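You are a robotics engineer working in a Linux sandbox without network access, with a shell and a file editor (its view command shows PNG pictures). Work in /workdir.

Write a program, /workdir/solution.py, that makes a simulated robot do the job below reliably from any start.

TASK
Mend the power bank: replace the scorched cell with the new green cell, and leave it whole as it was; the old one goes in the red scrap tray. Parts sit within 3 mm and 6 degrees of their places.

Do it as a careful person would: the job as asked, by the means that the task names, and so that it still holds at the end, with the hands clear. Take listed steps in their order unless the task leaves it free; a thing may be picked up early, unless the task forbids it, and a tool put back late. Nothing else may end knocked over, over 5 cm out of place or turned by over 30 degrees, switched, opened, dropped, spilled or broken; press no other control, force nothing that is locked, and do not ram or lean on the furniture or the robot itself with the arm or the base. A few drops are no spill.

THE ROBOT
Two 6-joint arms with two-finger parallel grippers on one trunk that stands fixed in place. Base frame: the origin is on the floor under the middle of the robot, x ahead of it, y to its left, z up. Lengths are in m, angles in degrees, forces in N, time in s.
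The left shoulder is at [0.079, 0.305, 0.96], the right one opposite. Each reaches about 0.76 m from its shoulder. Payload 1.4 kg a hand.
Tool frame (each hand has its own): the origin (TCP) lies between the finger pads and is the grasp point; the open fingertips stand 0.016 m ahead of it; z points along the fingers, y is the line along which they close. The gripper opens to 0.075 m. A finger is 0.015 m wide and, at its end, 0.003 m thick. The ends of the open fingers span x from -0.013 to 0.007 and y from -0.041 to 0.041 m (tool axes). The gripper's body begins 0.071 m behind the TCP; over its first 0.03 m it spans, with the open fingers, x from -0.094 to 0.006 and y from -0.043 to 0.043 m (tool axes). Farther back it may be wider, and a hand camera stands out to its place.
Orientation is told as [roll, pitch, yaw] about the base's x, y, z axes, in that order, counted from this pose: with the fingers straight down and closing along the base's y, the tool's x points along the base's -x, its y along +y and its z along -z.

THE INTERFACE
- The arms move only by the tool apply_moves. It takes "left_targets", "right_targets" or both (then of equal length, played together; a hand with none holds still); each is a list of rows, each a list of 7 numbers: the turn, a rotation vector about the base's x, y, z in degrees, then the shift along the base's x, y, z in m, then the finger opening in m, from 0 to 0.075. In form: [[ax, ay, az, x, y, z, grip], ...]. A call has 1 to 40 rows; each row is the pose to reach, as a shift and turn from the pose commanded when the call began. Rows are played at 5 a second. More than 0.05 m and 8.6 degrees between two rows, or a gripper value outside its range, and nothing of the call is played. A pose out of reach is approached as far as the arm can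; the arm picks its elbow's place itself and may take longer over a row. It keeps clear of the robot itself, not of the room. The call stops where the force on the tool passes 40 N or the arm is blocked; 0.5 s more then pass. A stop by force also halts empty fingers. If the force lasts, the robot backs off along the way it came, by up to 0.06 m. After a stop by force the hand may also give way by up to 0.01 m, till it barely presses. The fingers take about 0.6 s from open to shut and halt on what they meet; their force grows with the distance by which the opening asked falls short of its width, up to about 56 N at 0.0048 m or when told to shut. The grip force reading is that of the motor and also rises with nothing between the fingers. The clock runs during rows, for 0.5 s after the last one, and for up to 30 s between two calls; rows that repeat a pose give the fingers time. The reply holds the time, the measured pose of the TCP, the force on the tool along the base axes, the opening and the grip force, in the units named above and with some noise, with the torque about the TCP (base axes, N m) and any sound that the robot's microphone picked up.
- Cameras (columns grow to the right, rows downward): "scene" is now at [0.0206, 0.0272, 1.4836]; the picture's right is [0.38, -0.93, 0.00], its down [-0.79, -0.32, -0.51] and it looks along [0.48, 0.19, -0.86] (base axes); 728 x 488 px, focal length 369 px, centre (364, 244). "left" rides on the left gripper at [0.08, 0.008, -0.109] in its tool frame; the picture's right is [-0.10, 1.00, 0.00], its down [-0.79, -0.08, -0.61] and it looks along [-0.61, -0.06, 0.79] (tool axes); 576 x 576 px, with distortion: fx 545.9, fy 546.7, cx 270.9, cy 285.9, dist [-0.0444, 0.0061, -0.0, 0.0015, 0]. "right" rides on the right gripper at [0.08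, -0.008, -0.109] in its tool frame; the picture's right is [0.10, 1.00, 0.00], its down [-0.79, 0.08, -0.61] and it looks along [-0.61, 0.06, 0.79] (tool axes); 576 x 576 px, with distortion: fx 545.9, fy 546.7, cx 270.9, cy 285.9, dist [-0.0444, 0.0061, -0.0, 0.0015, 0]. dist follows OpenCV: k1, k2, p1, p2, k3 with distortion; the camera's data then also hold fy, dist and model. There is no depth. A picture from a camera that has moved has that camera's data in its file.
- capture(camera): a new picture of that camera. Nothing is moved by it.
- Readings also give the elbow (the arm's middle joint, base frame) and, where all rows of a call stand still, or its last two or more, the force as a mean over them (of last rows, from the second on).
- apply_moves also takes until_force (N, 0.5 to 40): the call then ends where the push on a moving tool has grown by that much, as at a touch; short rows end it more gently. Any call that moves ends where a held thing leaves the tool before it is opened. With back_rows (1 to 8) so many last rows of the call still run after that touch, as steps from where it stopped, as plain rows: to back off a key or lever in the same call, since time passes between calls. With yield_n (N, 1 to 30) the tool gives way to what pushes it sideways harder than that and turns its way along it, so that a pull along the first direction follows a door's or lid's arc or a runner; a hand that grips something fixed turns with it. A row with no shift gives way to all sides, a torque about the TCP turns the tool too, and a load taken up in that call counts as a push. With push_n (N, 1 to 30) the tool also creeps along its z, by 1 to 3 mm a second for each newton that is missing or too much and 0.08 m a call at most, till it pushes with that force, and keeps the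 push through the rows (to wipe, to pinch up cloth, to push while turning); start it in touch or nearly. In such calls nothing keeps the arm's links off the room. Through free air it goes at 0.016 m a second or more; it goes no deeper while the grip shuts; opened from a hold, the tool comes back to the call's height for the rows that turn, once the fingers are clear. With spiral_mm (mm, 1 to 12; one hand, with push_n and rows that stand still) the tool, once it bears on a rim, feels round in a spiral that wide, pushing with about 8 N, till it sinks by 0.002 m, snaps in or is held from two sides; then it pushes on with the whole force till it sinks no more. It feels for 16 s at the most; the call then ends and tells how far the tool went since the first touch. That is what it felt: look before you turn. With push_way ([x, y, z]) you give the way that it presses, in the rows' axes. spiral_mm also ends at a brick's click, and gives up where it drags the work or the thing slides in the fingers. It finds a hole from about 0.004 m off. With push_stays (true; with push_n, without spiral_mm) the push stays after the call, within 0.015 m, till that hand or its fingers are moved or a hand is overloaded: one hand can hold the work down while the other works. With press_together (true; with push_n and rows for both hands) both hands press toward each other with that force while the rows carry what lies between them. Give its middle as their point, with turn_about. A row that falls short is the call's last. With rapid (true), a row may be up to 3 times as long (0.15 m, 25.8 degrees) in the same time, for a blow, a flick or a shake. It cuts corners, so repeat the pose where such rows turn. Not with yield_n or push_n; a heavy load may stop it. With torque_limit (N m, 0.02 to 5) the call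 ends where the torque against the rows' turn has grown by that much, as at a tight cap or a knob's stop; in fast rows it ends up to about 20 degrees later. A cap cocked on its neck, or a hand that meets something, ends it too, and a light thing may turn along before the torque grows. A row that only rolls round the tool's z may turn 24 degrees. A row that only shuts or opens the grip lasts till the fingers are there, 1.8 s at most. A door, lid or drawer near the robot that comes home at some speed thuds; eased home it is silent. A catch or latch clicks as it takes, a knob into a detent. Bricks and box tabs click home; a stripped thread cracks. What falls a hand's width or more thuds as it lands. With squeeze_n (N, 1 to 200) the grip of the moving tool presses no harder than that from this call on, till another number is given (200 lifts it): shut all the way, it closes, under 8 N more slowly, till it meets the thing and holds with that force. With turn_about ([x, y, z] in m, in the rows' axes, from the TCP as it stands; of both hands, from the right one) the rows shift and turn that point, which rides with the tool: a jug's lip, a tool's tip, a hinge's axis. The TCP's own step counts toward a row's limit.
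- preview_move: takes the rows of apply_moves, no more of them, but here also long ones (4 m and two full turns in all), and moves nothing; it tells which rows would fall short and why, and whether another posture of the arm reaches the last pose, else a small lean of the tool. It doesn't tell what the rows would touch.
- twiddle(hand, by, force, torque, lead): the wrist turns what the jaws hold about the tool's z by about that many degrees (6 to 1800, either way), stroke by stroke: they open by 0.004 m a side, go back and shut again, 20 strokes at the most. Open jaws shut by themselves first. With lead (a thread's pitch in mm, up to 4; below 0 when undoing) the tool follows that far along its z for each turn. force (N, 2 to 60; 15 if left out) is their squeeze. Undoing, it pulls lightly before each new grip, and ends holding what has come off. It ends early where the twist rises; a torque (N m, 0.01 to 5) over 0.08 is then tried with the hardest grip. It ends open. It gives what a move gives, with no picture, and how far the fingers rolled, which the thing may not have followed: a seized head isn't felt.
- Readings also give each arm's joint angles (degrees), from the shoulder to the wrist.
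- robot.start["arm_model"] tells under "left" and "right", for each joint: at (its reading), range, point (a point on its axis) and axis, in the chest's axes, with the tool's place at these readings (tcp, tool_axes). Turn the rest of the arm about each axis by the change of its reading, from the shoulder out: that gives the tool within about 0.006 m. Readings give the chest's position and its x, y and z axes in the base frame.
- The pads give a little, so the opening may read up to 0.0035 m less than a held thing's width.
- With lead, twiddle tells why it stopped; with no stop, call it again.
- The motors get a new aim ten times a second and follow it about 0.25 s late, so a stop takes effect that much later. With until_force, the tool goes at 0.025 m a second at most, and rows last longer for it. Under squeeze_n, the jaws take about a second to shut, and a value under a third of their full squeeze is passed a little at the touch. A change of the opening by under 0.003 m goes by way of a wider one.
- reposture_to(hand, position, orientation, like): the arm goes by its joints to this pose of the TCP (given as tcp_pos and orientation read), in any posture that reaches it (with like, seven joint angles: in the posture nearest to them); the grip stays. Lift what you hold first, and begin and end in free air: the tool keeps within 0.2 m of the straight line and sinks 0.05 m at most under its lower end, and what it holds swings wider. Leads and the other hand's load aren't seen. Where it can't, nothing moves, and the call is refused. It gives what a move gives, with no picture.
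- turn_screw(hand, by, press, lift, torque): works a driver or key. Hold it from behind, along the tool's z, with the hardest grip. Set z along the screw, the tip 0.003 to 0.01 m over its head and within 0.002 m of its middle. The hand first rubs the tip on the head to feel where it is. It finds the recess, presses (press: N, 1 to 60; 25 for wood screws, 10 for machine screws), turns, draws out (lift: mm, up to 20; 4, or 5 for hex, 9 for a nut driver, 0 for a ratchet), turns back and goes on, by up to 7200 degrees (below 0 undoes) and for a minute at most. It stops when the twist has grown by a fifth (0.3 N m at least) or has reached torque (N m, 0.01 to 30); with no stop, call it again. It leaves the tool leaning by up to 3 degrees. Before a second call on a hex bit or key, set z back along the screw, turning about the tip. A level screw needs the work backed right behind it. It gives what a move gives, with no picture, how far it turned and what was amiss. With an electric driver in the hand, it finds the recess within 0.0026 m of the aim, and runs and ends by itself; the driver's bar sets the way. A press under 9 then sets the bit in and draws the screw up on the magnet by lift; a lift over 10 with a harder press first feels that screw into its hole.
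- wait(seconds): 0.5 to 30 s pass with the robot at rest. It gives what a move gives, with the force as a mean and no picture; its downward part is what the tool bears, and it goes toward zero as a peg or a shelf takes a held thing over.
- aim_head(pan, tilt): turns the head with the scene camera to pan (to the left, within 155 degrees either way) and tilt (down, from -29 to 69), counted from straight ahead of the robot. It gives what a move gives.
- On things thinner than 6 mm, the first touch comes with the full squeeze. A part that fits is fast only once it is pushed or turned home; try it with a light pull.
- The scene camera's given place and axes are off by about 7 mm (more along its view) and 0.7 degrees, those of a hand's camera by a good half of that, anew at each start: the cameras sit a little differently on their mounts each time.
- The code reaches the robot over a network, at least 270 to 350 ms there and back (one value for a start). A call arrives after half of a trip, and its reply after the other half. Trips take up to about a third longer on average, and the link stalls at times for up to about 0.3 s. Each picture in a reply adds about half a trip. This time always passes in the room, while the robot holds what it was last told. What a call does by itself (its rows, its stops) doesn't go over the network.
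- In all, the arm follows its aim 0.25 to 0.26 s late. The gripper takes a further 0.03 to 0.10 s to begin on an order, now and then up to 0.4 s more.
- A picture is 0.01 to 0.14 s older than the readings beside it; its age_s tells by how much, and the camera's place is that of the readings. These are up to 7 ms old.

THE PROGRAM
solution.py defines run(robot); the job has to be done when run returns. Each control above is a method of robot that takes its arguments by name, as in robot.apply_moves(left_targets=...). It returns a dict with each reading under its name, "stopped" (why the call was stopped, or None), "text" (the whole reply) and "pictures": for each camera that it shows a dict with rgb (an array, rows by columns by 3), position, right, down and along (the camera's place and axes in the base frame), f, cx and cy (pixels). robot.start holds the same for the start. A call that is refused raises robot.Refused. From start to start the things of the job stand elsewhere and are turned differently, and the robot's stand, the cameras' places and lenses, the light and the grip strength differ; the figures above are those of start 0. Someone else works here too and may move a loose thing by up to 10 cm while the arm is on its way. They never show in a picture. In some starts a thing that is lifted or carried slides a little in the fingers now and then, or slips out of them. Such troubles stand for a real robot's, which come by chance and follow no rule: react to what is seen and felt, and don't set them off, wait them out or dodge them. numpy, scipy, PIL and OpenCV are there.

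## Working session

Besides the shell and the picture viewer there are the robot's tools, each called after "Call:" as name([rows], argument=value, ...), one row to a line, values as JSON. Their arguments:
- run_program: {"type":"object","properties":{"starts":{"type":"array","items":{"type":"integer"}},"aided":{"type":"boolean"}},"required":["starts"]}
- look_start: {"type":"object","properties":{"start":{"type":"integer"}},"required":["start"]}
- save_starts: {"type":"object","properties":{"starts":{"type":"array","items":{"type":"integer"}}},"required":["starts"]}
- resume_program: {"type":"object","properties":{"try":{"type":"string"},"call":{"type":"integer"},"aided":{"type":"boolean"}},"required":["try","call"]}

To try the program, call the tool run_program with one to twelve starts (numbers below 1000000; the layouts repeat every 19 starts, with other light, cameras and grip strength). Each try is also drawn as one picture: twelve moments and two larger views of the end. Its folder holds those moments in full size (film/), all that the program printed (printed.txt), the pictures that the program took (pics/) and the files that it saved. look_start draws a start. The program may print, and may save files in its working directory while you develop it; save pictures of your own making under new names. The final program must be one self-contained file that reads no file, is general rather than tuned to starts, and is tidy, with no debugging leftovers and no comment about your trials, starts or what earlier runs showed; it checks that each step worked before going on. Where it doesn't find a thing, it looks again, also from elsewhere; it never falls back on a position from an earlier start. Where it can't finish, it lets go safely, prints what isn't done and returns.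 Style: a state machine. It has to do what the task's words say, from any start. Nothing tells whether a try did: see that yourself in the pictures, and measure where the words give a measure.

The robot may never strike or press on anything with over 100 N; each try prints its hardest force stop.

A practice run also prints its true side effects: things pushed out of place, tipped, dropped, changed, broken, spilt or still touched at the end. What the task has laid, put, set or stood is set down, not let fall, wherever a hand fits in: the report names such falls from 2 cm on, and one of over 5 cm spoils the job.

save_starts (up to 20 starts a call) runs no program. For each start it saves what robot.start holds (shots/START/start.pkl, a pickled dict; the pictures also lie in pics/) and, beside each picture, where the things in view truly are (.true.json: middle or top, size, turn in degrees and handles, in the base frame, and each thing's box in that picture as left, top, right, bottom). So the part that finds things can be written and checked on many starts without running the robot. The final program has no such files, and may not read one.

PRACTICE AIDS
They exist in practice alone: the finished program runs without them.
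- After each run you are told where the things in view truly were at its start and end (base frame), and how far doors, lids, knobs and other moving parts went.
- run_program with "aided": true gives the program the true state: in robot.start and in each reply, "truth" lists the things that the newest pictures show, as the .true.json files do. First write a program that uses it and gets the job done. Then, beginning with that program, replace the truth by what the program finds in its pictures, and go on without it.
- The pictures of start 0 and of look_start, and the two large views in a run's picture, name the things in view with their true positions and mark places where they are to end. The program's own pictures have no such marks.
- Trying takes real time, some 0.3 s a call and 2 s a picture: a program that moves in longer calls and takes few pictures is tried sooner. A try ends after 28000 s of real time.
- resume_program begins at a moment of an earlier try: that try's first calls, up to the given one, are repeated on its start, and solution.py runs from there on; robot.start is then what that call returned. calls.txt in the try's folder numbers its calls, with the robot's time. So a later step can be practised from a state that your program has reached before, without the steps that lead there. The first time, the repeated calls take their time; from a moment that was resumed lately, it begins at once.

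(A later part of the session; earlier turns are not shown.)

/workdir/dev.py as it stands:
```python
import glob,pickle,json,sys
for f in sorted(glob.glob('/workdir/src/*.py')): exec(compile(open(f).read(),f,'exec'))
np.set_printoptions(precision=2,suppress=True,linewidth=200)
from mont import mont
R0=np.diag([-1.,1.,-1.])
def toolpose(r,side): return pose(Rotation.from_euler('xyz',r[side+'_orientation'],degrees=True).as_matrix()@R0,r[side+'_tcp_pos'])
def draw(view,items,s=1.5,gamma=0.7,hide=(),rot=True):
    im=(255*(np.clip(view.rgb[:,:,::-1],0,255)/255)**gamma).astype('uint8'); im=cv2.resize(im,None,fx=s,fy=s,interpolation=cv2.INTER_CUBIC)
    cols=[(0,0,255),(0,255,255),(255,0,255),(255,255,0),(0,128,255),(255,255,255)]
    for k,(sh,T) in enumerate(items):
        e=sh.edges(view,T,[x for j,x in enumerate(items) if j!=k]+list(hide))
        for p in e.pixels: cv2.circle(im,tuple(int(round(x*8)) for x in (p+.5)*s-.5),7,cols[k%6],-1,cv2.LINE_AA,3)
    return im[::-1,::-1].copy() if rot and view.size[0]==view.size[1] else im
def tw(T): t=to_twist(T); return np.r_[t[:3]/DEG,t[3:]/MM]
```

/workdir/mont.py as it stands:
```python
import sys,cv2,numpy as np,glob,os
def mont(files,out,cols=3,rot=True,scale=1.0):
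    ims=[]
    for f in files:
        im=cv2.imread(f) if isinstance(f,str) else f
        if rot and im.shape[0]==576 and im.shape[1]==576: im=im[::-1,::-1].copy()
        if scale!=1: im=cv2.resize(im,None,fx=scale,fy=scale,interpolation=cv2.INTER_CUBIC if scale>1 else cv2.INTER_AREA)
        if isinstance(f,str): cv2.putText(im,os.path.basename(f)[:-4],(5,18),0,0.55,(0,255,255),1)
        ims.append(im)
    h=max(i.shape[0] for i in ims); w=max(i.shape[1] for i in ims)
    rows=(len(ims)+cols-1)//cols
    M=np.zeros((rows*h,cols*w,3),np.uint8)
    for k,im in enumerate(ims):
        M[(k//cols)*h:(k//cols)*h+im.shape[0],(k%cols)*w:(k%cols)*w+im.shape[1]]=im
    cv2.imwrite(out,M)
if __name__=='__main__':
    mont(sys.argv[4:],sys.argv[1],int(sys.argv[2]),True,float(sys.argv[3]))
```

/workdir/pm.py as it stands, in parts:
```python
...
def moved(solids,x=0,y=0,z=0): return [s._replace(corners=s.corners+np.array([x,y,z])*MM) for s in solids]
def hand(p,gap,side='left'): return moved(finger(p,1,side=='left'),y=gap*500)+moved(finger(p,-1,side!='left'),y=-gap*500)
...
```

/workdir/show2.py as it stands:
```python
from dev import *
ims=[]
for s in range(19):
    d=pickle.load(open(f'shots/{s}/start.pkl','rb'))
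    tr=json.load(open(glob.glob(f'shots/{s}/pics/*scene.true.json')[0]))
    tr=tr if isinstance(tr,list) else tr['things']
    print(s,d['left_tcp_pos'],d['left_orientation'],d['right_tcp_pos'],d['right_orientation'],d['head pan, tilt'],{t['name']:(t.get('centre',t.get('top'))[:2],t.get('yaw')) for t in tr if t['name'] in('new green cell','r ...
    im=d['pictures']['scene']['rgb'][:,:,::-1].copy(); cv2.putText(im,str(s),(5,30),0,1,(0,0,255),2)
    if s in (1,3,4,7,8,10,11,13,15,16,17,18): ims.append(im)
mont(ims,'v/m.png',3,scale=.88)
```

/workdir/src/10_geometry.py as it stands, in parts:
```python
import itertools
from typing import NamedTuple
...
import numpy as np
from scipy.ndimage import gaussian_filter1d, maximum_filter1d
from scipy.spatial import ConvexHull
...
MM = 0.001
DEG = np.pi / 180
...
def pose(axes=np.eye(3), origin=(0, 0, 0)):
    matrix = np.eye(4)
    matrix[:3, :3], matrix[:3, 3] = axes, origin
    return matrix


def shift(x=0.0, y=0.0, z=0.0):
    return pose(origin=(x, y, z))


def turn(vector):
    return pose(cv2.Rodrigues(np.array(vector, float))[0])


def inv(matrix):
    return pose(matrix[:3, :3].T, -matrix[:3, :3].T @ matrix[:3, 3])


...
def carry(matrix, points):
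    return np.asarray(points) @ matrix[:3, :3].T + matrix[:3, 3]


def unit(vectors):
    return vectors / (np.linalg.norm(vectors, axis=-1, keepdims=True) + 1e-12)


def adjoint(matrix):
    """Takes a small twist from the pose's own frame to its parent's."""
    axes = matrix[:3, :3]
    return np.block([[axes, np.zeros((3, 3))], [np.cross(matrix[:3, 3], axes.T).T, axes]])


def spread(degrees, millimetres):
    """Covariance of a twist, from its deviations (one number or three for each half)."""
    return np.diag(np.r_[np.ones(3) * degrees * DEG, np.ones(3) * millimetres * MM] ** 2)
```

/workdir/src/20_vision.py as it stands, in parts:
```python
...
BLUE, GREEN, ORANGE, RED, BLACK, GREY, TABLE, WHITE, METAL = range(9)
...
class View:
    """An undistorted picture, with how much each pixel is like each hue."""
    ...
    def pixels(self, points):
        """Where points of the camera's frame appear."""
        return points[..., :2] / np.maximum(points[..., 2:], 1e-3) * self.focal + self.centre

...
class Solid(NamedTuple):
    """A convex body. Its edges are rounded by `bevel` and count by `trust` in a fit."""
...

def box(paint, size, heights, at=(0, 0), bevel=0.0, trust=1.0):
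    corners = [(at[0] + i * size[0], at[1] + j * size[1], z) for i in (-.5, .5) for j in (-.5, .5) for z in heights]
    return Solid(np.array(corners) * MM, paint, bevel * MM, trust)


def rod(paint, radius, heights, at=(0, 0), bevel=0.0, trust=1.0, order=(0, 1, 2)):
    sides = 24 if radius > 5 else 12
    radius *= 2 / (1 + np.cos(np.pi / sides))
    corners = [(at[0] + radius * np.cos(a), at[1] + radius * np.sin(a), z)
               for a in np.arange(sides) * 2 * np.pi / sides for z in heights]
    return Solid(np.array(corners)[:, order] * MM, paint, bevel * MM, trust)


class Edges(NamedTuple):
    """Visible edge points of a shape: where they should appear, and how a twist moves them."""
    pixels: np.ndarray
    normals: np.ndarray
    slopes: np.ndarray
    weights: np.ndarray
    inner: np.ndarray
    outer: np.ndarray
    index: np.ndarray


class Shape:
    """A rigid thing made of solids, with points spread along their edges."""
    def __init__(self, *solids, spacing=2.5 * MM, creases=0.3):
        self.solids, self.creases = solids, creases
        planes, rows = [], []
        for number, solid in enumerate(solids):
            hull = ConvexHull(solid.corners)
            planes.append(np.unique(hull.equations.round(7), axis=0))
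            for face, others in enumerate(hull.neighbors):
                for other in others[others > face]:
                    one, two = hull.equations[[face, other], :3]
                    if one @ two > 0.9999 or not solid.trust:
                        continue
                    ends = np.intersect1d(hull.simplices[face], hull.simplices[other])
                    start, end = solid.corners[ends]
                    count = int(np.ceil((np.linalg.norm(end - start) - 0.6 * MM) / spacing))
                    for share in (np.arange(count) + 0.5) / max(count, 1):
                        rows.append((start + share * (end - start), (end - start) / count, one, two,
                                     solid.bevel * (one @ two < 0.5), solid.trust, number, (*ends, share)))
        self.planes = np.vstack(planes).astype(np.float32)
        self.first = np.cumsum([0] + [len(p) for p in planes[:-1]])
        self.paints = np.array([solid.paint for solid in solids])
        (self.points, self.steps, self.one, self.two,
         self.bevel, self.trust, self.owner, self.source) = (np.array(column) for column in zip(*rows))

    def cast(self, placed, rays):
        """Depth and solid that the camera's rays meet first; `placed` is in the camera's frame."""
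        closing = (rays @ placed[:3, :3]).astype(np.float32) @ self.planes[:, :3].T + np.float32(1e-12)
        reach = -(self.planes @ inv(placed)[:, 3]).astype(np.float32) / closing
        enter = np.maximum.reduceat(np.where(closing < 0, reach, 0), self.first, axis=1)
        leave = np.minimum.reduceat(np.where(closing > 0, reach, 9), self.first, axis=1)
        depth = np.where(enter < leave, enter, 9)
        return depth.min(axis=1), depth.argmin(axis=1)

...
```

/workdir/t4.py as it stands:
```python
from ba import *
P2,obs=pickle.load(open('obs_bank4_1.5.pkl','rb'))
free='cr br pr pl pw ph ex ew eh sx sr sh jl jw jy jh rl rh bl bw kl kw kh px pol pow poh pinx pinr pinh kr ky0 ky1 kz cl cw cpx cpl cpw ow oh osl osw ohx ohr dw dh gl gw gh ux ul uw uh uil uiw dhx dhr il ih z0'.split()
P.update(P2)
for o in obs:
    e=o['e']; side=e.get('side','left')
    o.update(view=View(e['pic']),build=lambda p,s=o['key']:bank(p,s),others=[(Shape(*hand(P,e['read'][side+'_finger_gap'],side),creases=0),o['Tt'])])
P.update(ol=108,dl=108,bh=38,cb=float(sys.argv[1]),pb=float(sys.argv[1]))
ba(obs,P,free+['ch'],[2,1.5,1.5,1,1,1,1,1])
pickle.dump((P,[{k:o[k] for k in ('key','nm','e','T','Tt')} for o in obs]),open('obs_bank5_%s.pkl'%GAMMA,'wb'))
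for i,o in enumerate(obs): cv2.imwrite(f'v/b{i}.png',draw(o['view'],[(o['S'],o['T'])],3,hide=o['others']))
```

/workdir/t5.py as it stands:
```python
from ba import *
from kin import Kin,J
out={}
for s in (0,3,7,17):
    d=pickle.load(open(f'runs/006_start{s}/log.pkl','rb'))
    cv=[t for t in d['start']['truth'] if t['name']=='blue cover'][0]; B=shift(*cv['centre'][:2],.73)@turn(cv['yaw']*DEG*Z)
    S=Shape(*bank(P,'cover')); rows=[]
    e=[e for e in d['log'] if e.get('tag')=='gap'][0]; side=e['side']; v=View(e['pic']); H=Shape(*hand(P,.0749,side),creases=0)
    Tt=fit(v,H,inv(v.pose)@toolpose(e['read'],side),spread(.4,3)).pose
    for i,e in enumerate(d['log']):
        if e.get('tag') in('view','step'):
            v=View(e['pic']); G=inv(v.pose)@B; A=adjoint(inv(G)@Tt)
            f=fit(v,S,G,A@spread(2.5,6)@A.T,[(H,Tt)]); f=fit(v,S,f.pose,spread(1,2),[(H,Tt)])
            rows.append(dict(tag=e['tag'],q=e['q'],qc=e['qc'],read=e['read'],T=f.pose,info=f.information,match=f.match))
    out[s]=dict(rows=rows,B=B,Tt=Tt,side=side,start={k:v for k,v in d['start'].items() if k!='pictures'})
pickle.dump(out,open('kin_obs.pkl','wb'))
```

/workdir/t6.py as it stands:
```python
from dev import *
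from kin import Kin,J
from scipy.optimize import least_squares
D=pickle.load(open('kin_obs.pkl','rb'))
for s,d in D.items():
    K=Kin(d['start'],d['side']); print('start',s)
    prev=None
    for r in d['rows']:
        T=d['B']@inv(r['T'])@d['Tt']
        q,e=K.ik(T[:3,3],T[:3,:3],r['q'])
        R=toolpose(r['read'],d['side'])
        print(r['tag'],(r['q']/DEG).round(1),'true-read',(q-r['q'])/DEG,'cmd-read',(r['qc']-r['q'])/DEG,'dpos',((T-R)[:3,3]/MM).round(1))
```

View /workdir/v/m.png

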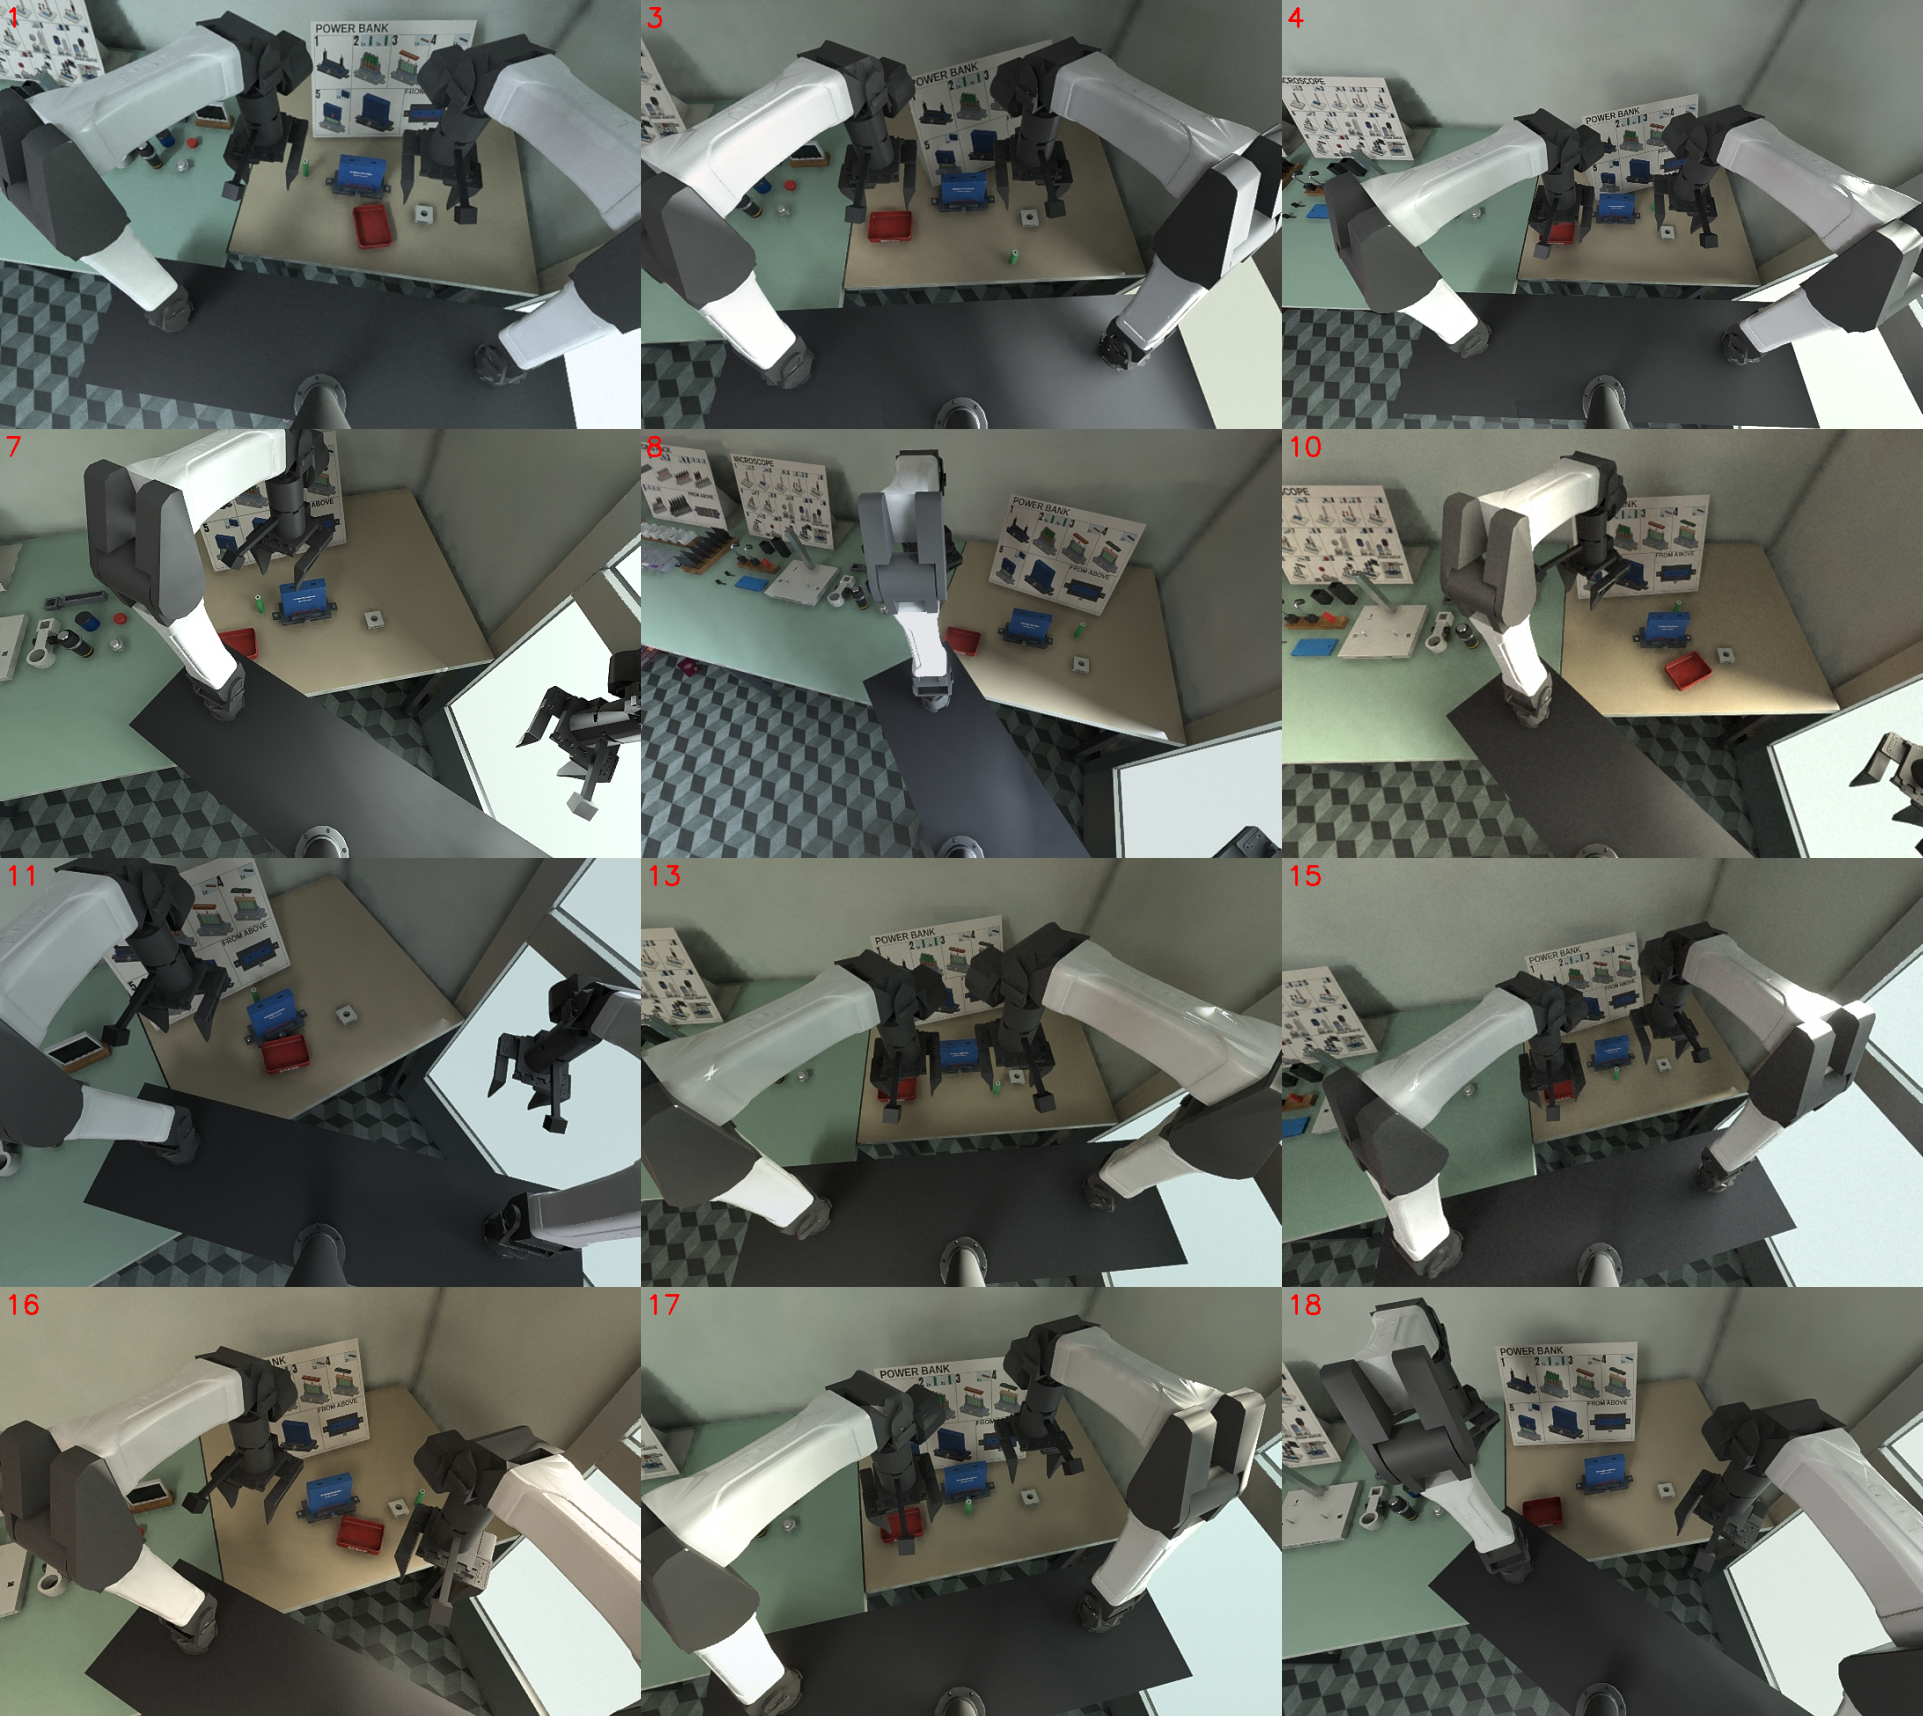

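```bash
cd /workdir && df -h . | tail -1 && ls runs/006_start0 runs/006_start0/pics | head -20 && python3 - <<'E'
s=open('src/20_vision.py').read()
old=s[s.index("def box(paint"):s.index("def rod(")]
new='''def box(paint, size, heights, at=(0, 0), bevel=0.0, trust=1.0, radius=0.0):
    """An upright box, in millimetres, whose corners are rounded by `radius` as seen from above."""
    bend = [radius * (1 - np.array([np.cos(a), np.sin(a)])) for a in np.arange(4 if radius else 1) * 30 * DEG]
    corners = [(*(at + (np.divide(size, 2) - inset) * signs), z)
               for signs in itertools.product((-1, 1), repeat=2) for inset in bend for z in heights]
    return Solid(np.array(corners) * MM, paint, bevel * MM, trust)


'''
s=s.replace(old,new)
s=s.replace('''class Edges(NamedTuple):''','''def moved(solids, placed):
    return [solid._replace(corners=carry(placed, solid.corners)) for solid in solids]


class Edges(NamedTuple):''')
s=s.replace('''    def cast(self, placed, rays):''','''    def silhouette(self, view, placed, paint=None):
        """The pixels that the shape covers, or its solids of one paint."""
        mask = np.zeros(view.rgb.shape[:2], np.uint8)
        for solid in self.solids:
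            if paint in (None, solid.paint):
                corners = np.clip(view.pixels(carry(placed, solid.corners)), -5000, 5000)
                cv2.fillConvexPoly(mask, cv2.convexHull(corners.round().astype(np.int32)), 1)
        return mask

    def cast(self, placed, rays):''')
s=s.replace('''        self.paints = np.array''','''        self.corners = np.vstack([solid.corners for solid in solids])
        self.paints = np.array''')
open('src/20_vision.py','w').write(s)
E
cat > src/30_things.py <<'E'
# ---------------------------------------------------------------------------
# The things of the job. Sizes are in millimetres. Each thing's frame has its
# origin under its middle, x along its length and z up.
# ---------------------------------------------------------------------------

def both(build):
    return [solid for side in (-1, 1) for solid in build(side)]


VISE = [box(GREY, (138.4, 70.3), (-0.3, 14.9), bevel=1), box(BLUE, (115.3, 29.8), (14.9, 38), bevel=0.5),
        rod(METAL, 7.8, (-46.9, -37.6), (0, 21.1), bevel=0.3, order=(0, 2, 1)),
        rod(METAL, 2.5, (-37.6, -26), (0, 21.1), trust=0, order=(0, 2, 1)),
        *both(lambda k: [box(GREY, (24, 23), (-0.3, 6.3), (79.4 * k, 0), bevel=0.5),
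                         rod(METAL, 4.5, (6.3, 8.4), (81.9 * k, 0), bevel=0.5),
                         box(GREY, (79.1, 12.4), (14.9, 28.1), (0, 23.5 * k), bevel=1),
                         box(RED, (75.7, 2), (14.9, 27), (0, 16 * k))])]
RACK = [box(BLACK, (109.2, 23.7), (38, 45.2), bevel=0.3),
        *both(lambda k: [box(BLACK, (9.8, 16), (45.2, 85.7), (49 * k, 0), bevel=0.3),
                         rod(METAL, 1.9, (85.7, 102.2), (49 * k, 0), bevel=1)])]
COVER = [box(BLUE, (115.4, 29.7), (0, 78.2), bevel=1, radius=3.5),
         *both(lambda k: [box(BLACK, (13.2, 5.65), (78.2, 78.3), (27 * k, 0))])]
BOARD = [box(BLACK, (108, 21.6), (0, 7.6), bevel=0.3), box(GREEN, (87.7, 21.1), (7.6, 9)),
         box(GREY, (9.6, 9.6), (9, 12.4), bevel=0.7),
         *both(lambda k: [rod(METAL, 2.7, (7.6, 7.65), (49 * k, 0)),
                          box(METAL, (14.2, 6.7), (9, 17), (27.1 * k, 0), trust=0),
                          box(WHITE, (14.2, 6.7), (17, 17.1), (27.1 * k, 0)),
                          box(BLACK, (12, 4.7), (17.1, 17.15), (27.1 * k, 0))])]
BRIDGE = [box(ORANGE, (108, 21.65), (0, 9), bevel=0.3), box(METAL, (80.2, 7.1), (9, 9.1)),
          *both(lambda k: [rod(METAL, 2.7, (9, 9.05), (49 * k, 0))])]
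TRAY = [box(RED, (115, 85), (0, 24), bevel=1.5, radius=8)]


def cell_solids(paint):
    return [rod(paint, 9.1, (0, 65), bevel=1), rod(WHITE if paint == GREEN else BLACK, 7, (65, 65.05)),
            rod(METAL, 3.3, (65, 65.2))]


@functools.lru_cache(maxsize=None)
def hand_shape(side, gap):
    """The fingers in the tool's frame at an opening in millimetres, as their camera sees them."""
    blade = [(6, -0.1, 16), (6, 2.8, 16), (-7.9, -0.1, 15), (-7.9, 2.8, 15), (6, 7.6, -11.2),
             (6, 3.8, -54), (6, 7.6, -54), (-67.7, 2.6, -56), (-67.7, 7.6, -56)]
    root = [(6, 7.6, -11.2), (6, 3, -11.2), (6, 24.9, -53.6), (6, 24.9, -62), (6, 5, -62),
            (-70, 8, -56), (-70, 20, -62), (-70, 8, -62)]
    slider = box(BLACK, (4, 59), (-81, -62.8), (3.6, (gap / 2 - 5.55) * (1 if side == "left" else -1)))
    return Shape(slider, *both(lambda k: [Solid(np.add(part, gap / 2 * Y) * (1, k, 1) * MM, BLACK)
                                          for part in (blade, root)]), creases=0)
E
sed -i 's/^import itertools/import functools\nimport itertools/' src/10_geometry.py
cat > t8.py <<'E'
from dev import *
# crops of tray / cell from hand cameras
ims=[]
L5=pickle.load(open('runs/005_start0/log.pkl','rb'))
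for i in (16,17): print(L5[i]['cam'],L5[i]['tag']); ims.append(draw(View(L5[i]['pic']),[],1))
for s in (1,10,11,17):
    d=pickle.load(open(f'shots/{s}/start.pkl','rb'))
    ims.append(draw(View(d['pictures']['left' if s!=1 else 'right']),[],1))
mont(ims,'v/m.png',3,rot=False,scale=.8)
E
python3 t8.py
```

```text
/dev/vda        252G  2.7G   79G   4% /
runs/006_start0:
calls.txt
film
film.png
log.pkl
pics
printed.txt
solution.py

runs/006_start0/pics:
000_left.json
000_left.png
000_right.json
000_right.png
000_scene.json
000_scene.png
004_left.json
004_left.png
006_left.json
006_left.png
left down
left up
```

View /workdir/v/m.png

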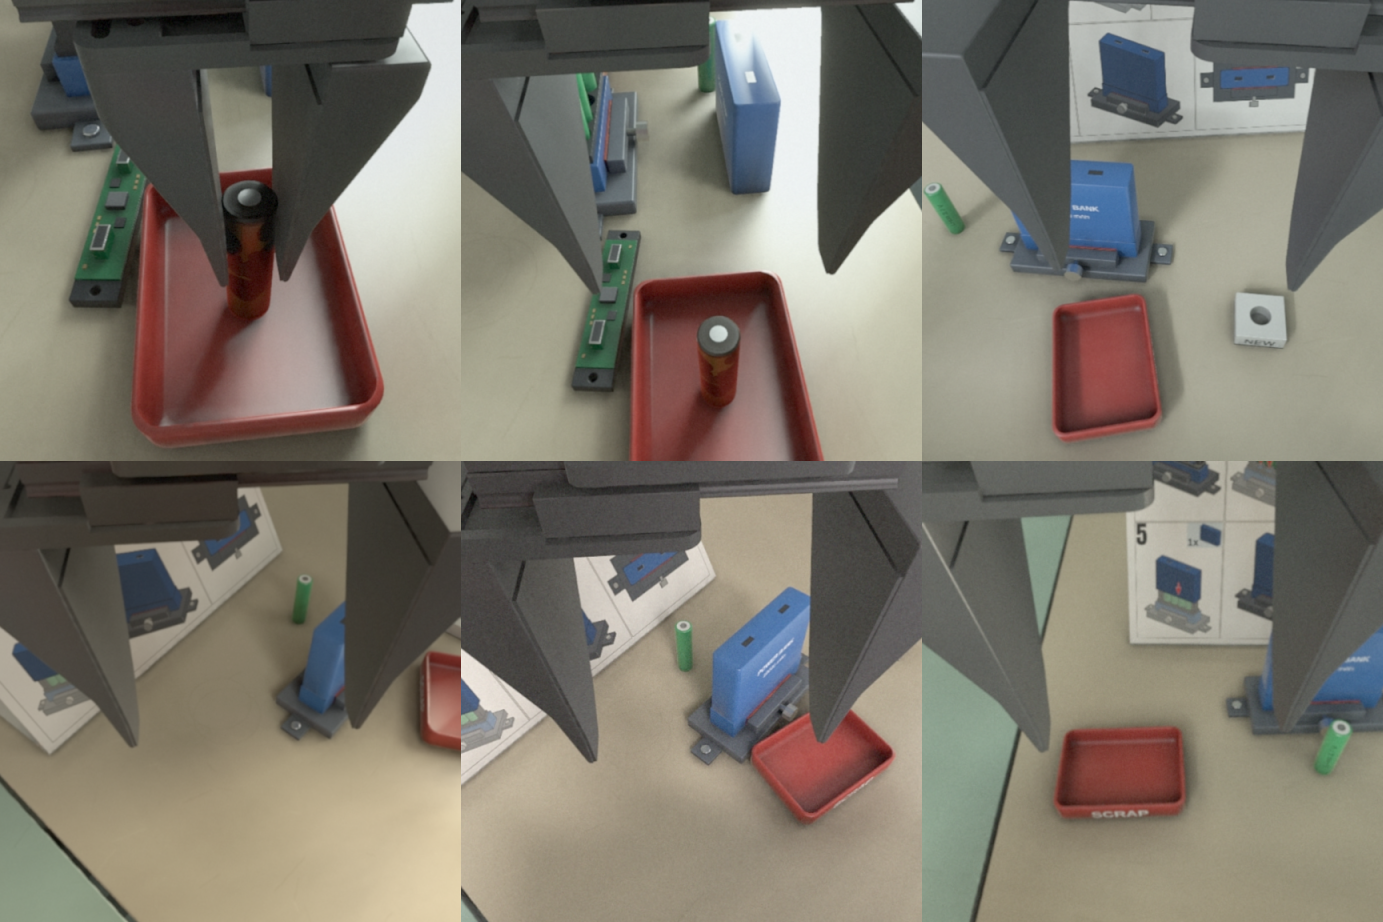

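```bash
cd /workdir && mkdir -p old && mv t1.py t2.py t3.py t4.py t5.py t6.py t8.py tri.py show1.py show2.py obs_bank*.pkl a.txt b.txt old/ && cat > src/40_arm.py <<'E'
# ---------------------------------------------------------------------------
# An arm: where its tool truly is, and how to get it somewhere
# ---------------------------------------------------------------------------

OPEN = 0.075
SQUEEZE = 35
FRICTION_LAG = np.array([0.17, 0.24, 0.17, 0.17, 0.27, 0.27]) * DEG
BACKLASH = np.array([0.135, 0, 0, 0, 0, 0]) * DEG
REVERSAL = 0.14 * DEG
FINGERS_DOWN = np.diag([-1.0, 1.0, -1.0, 1.0])


class Trouble(Exception):
    """A step did not go as it should."""


class Arm:
    """Poses are in the frame in which the robot's base stands at `base`.

    The difference between read and true poses is learnt from sights of the
    vise, as a Gaussian process over the joint angles.
    """

    def __init__(self, robot, side):
        self.robot, self.side, self.base = robot, side, np.eye(4)
        start = robot.start
        model = start["arm_model"][side]
        chest = pose(np.transpose(start["chest axes"]), start["chest position"])
        self.used = np.ptp(model["range"], axis=1) > 0
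        self.zero = np.radians(model["at"])[self.used]
        self.limits = np.radians(model["range"])[self.used].T + np.array([[4], [-4]]) * DEG
        self.limits[0, 2] = 28 * DEG
        self.pivots = carry(chest, model["point"])[self.used]
        self.axes = unit(np.array(model["axis"])[self.used] @ chest[:3, :3].T)
        self.tool = chest @ pose(Rotation.from_matrix(np.transpose(model["tool_axes"])).as_matrix(), model["tcp"])
        self.sights, self.grip = [], OPEN
        self.motors, self.drag = self.zero, np.zeros(6)
        self.note(start)
        self.command = self.motors
        self.mount = inv(self.pose) @ View(start["pictures"][side]).pose

    def forward(self, joints):
        """The tool's pose by the arm's model, and its twist for each joint."""
        link, pivots, axes = self.base, [], []
        for pivot, axis, angle in zip(self.pivots, self.axes, joints - self.zero):
            pivots.append(carry(link, pivot))
            axes.append(link[:3, :3] @ axis)
            swing = turn(axis * angle)
            swing[:3, 3] = pivot - swing[:3, :3] @ pivot
            link = link @ swing
        tool = link @ self.tool
        return tool, np.hstack([axes, np.cross(axes, tool[:3, 3] - pivots)]).T

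    def solve(self, target, joints, limited=True):
        """Joint angles at which the model's tool is at the target, or None."""
        for _ in range(25):
            tool, twists = self.forward(joints)
            miss = difference(target, tool)
            if np.abs(miss).max() < 2e-5:
                return joints
            step = np.linalg.solve(twists.T @ twists + 1e-6 * np.eye(6), twists.T @ miss)
            joints = joints + step * min(1, 0.5 / np.abs(step).max())
            if limited:
                joints = np.clip(joints, *self.limits)
        return None

    def faults(self, joints):
        """Twists of the tool from joint offsets, sag, a misplaced base and a misplaced wrist, at likely sizes."""
        tool, twists = self.forward(joints)
        wrist = turn(-twists[:3, 5] * joints[5])[:3, :3] @ tool[:3, :3]
        return np.column_stack([twists * np.array([0.7, 0.9, 1.2, 2.5, 2.5, 2.5]) * DEG, twists * twists[5] * 2 * DEG,
                                np.r_[Z, np.cross(Z, tool[:3, 3])] * 2 * DEG,
                                np.vstack([np.zeros((3, 6)), np.hstack([10 * np.eye(3), 1.5 * wrist])]) * MM])

    @staticmethod
    def kinship(one, two):
        """Covariance between the errors at two lists of (joints, faults)."""
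        apart = np.array([s[0] for s in one])[:, None] - np.array([s[0] for s in two])
        near = np.exp(-0.5 * np.sum((apart / np.radians([30, 30, 30, 30, 30, 60])) ** 2, axis=2))
        return np.vstack([s[1] for s in one]) @ np.vstack([s[1] for s in two]).T + np.kron(near, spread(0.25, 0.9))

    def error(self, joints):
        """Mean and covariance of the twist from the model's tool pose to the true one."""
        here = [(joints, self.faults(joints))]
        prior = self.kinship(here, here) + spread(0.06, 0.2)
        if not self.sights:
            return np.zeros(6), prior
        shared = self.kinship(here, self.sights)
        gain = shared @ self.precision
        return gain @ np.concatenate([s[2] for s in self.sights]), prior - gain @ shared.T

    def learn(self, error, covariance):
        """Add a measured error at the present joint angles; older ones count for less and less."""
        self.sights = [(*s[:3], s[3] + spread(0.02, 0.08)) for s in self.sights]
        self.sights.append((self.joints, self.faults(self.joints), error, covariance + spread(0.05, 0.15)))
        self.precision = np.linalg.inv(self.kinship(self.sights, self.sights)
                                       + block_diag(*[s[3] for s in self.sights]))
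        self.pose = self.pose_at(self.joints)

    def pose_at(self, joints):
        return nudged(self.forward(joints)[0], self.error(joints)[0])

    def joints_for(self, target, joints=None):
        """Joint angles that truly put the tool at the target, or None if it is out of reach."""
        if joints is None:
            joints = np.radians([0, 20, 100, 45, 90, 0])
        for _ in range(3):
            joints = self.solve(nudged(target, -self.error(joints)[0]), joints)
            if joints is None:
                break
        return joints

    def doubt(self, placed):
        """Covariance, in the frame of `placed`, of where it seems to be from the hand."""
        change = adjoint(inv(placed) @ shift(*self.pose[:3, 3]))
        return change @ self.error(self.joints)[1] @ change.T

    def note(self, reply):
        """Take in a reply's readings. The pose is read more finely than the angles are."""
        side = self.side
        axes = Rotation.from_euler("xyz", reply[side + "_orientation"], degrees=True).as_matrix()
        read = self.base @ pose(axes, reply[side + "_tcp_pos"]) @ FINGERS_DOWN
        angles = np.radians(reply[side + "_joint angles"])[self.used]
        motors = self.solve(read, angles, limited=False)
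        motors = angles if motors is None else motors
        self.drag = np.clip(self.drag + (motors - self.motors) / REVERSAL, -1, 1)
        self.motors, self.joints = motors, motors - BACKLASH * self.drag
        self.pose, self.gap = self.pose_at(self.joints), reply[side + "_finger_gap"]
        self.heard = " ".join(line for line in reply["text"].splitlines() if "heard" in line)

    def play(self, path, touching=False, **options):
        """Go through joint angles, leading each joint by what friction will hold it back."""
        for first in range(0, len(path), 40):
            origin = inv(self.base) @ self.forward(self.command)[0]
            rows, drag, last = [], self.drag, self.joints
            for joints in path[first:first + 40]:
                drag, last = np.clip(drag + (joints - last) / REVERSAL, -1, 1), joints
                command = joints + (BACKLASH + FRICTION_LAG) * drag
                row = difference(inv(self.base) @ self.forward(command)[0], origin)
                rows.append([*(row[:3] / DEG).tolist(), *row[3:].tolist(), float(self.grip)])
            self.send(rows, command, **options)
            if not touching:
                self.command = (self.command + self.motors + FRICTION_LAG * self.drag) / 2

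    def send(self, rows, command, **options):
        reply = self.robot.apply_moves(**{self.side + "_targets": rows}, **options)
        self.note(reply)
        self.command = self.motors if reply["stopped"] else command
        if reply["stopped"] and "push_n" not in options:
            raise Trouble(f"the {self.side} arm was stopped: {reply['stopped']}")

    def line(self, target, step):
        """Joint angles along the straight way to the target."""
        way = difference(target, self.pose)
        count = int(max(np.linalg.norm(way[3:]) / step, np.linalg.norm(way[:3]) / (5 * DEG))) + 1
        path = [self.joints]
        for share in np.arange(1, count + 1) / count:
            path.append(self.joints_for(nudged(self.pose, way * share), path[-1]))
            if path[-1] is None:
                raise Trouble(f"the way is out of the {self.side} arm's reach")
        return path[1:]

    def glide(self, target, step=0.015, touching=False):
        path = self.line(target, step)
        self.play(path + path[-1:], touching)

    def settle(self, target, within, step=0.015):
        """Glide to the target and correct until the tool is that near it."""
        for _ in range(8):
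            self.glide(target, step)
            if np.linalg.norm(difference(target, self.pose) * (0.05, 0.05, 0.05, 1, 1, 1)) < within:
                break

    def set_grip(self, opening):
        self.grip = opening
        self.send([[0.0] * 6 + [float(opening)]] * 5, self.command, squeeze_n=SQUEEZE)
E
cat >> src/10_geometry.py <<'E'


def difference(one, two):
    """The turn about its own origin and the shift, both in the parent's axes, that take pose two to pose one."""
    return np.r_[Rotation.from_matrix(one[:3, :3] @ two[:3, :3].T).as_rotvec(), one[:3, 3] - two[:3, 3]]


def nudged(matrix, change):
    return pose(turn(change[:3])[:3, :3] @ matrix[:3, :3], matrix[:3, 3] + change[3:])
E
sed -i 's/^from scipy.ndimage/from scipy.linalg import block_diag\nfrom scipy.ndimage/' src/10_geometry.py
cat > rec.py <<'E'
import pickle,time,cv2,numpy as np
class Rec:
    """dev wrapper: records every reply"""
    def __init__(s,robot):
        s._r=robot; s.start=robot.start; s.Refused=robot.Refused; s.f=open('rec.pkl','wb'); s.n=0; s.truth={}; s._put('start',{},robot.start)
    def _put(s,name,kw,rep):
        d=dict(rep); d['pictures']={k:{**p,'rgb':cv2.imencode('.png',np.ascontiguousarray(p['rgb']))[1]} for k,p in (rep.get('pictures') or {}).items()}
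        for t in rep.get('truth') or []:
            if 'centre' in t: s.truth[t['name']]=t
        s.last=rep
        pickle.dump((name,kw,d),s.f); s.f.flush()
    def __getattr__(s,name):
        def call(**kw):
            s.n+=1
            try: rep=getattr(s._r,name)(**kw)
            except s.Refused as e: s._put(name,kw,{'refused':str(e)}); raise
            s._put(name,kw,rep); return rep
        return call
def load(path):
    out=[]
    with open(path,'rb') as f:
        while True:
            try: name,kw,d=pickle.load(f)
            except EOFError: return out
            for p in d['pictures'].values(): p['rgb']=cv2.imdecode(p['rgb'],1)
            out.append((name,kw,d))
class End(BaseException): pass
class Replay:
    class Refused(Exception): pass
    def __init__(s,path): s.log=load(path); s.start=s.last=s.log[0][2]; s.n=0; s.truth={}
    def __getattr__(s,name):
        def call(**kw):
            s.n+=1
            if s.n>=len(s.log) or s.log[s.n][0]!=name: raise End(f'replay ends at {s.n}: asked {name}')
            d=s.last=s.log[s.n][2]
            if 'refused' in d: raise s.Refused(d['refused'])
            for t in d.get('truth') or []:
                if 'centre' in t: s.truth[t['name']]=t
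            return d
        return call
E
cat src/10_geometry.py src/20_vision.py src/30_things.py src/40_arm.py > solution.py; cat >> solution.py <<'E'
import sys; sys.path.insert(0,'/workdir')
from rec import Rec
def run(robot):
    robot=Rec(robot)
    for side,p,yaw in (('left',(.22,.47,1.01),45),('right',(.27,-.26,1.01),10)):
        a=Arm(robot,side); T=shift(*p)@turn(Z*yaw*DEG)@turn(-Y*8*DEG)@FINGERS_DOWN
        a.glide(T,.025); print(side,(difference(T,a.pose)*1000).round(1),(a.joints/DEG).round(0))
    robot.aim_head(pan=18,tilt=58); robot.capture(camera='scene')
E
```

```text
(no output)
```

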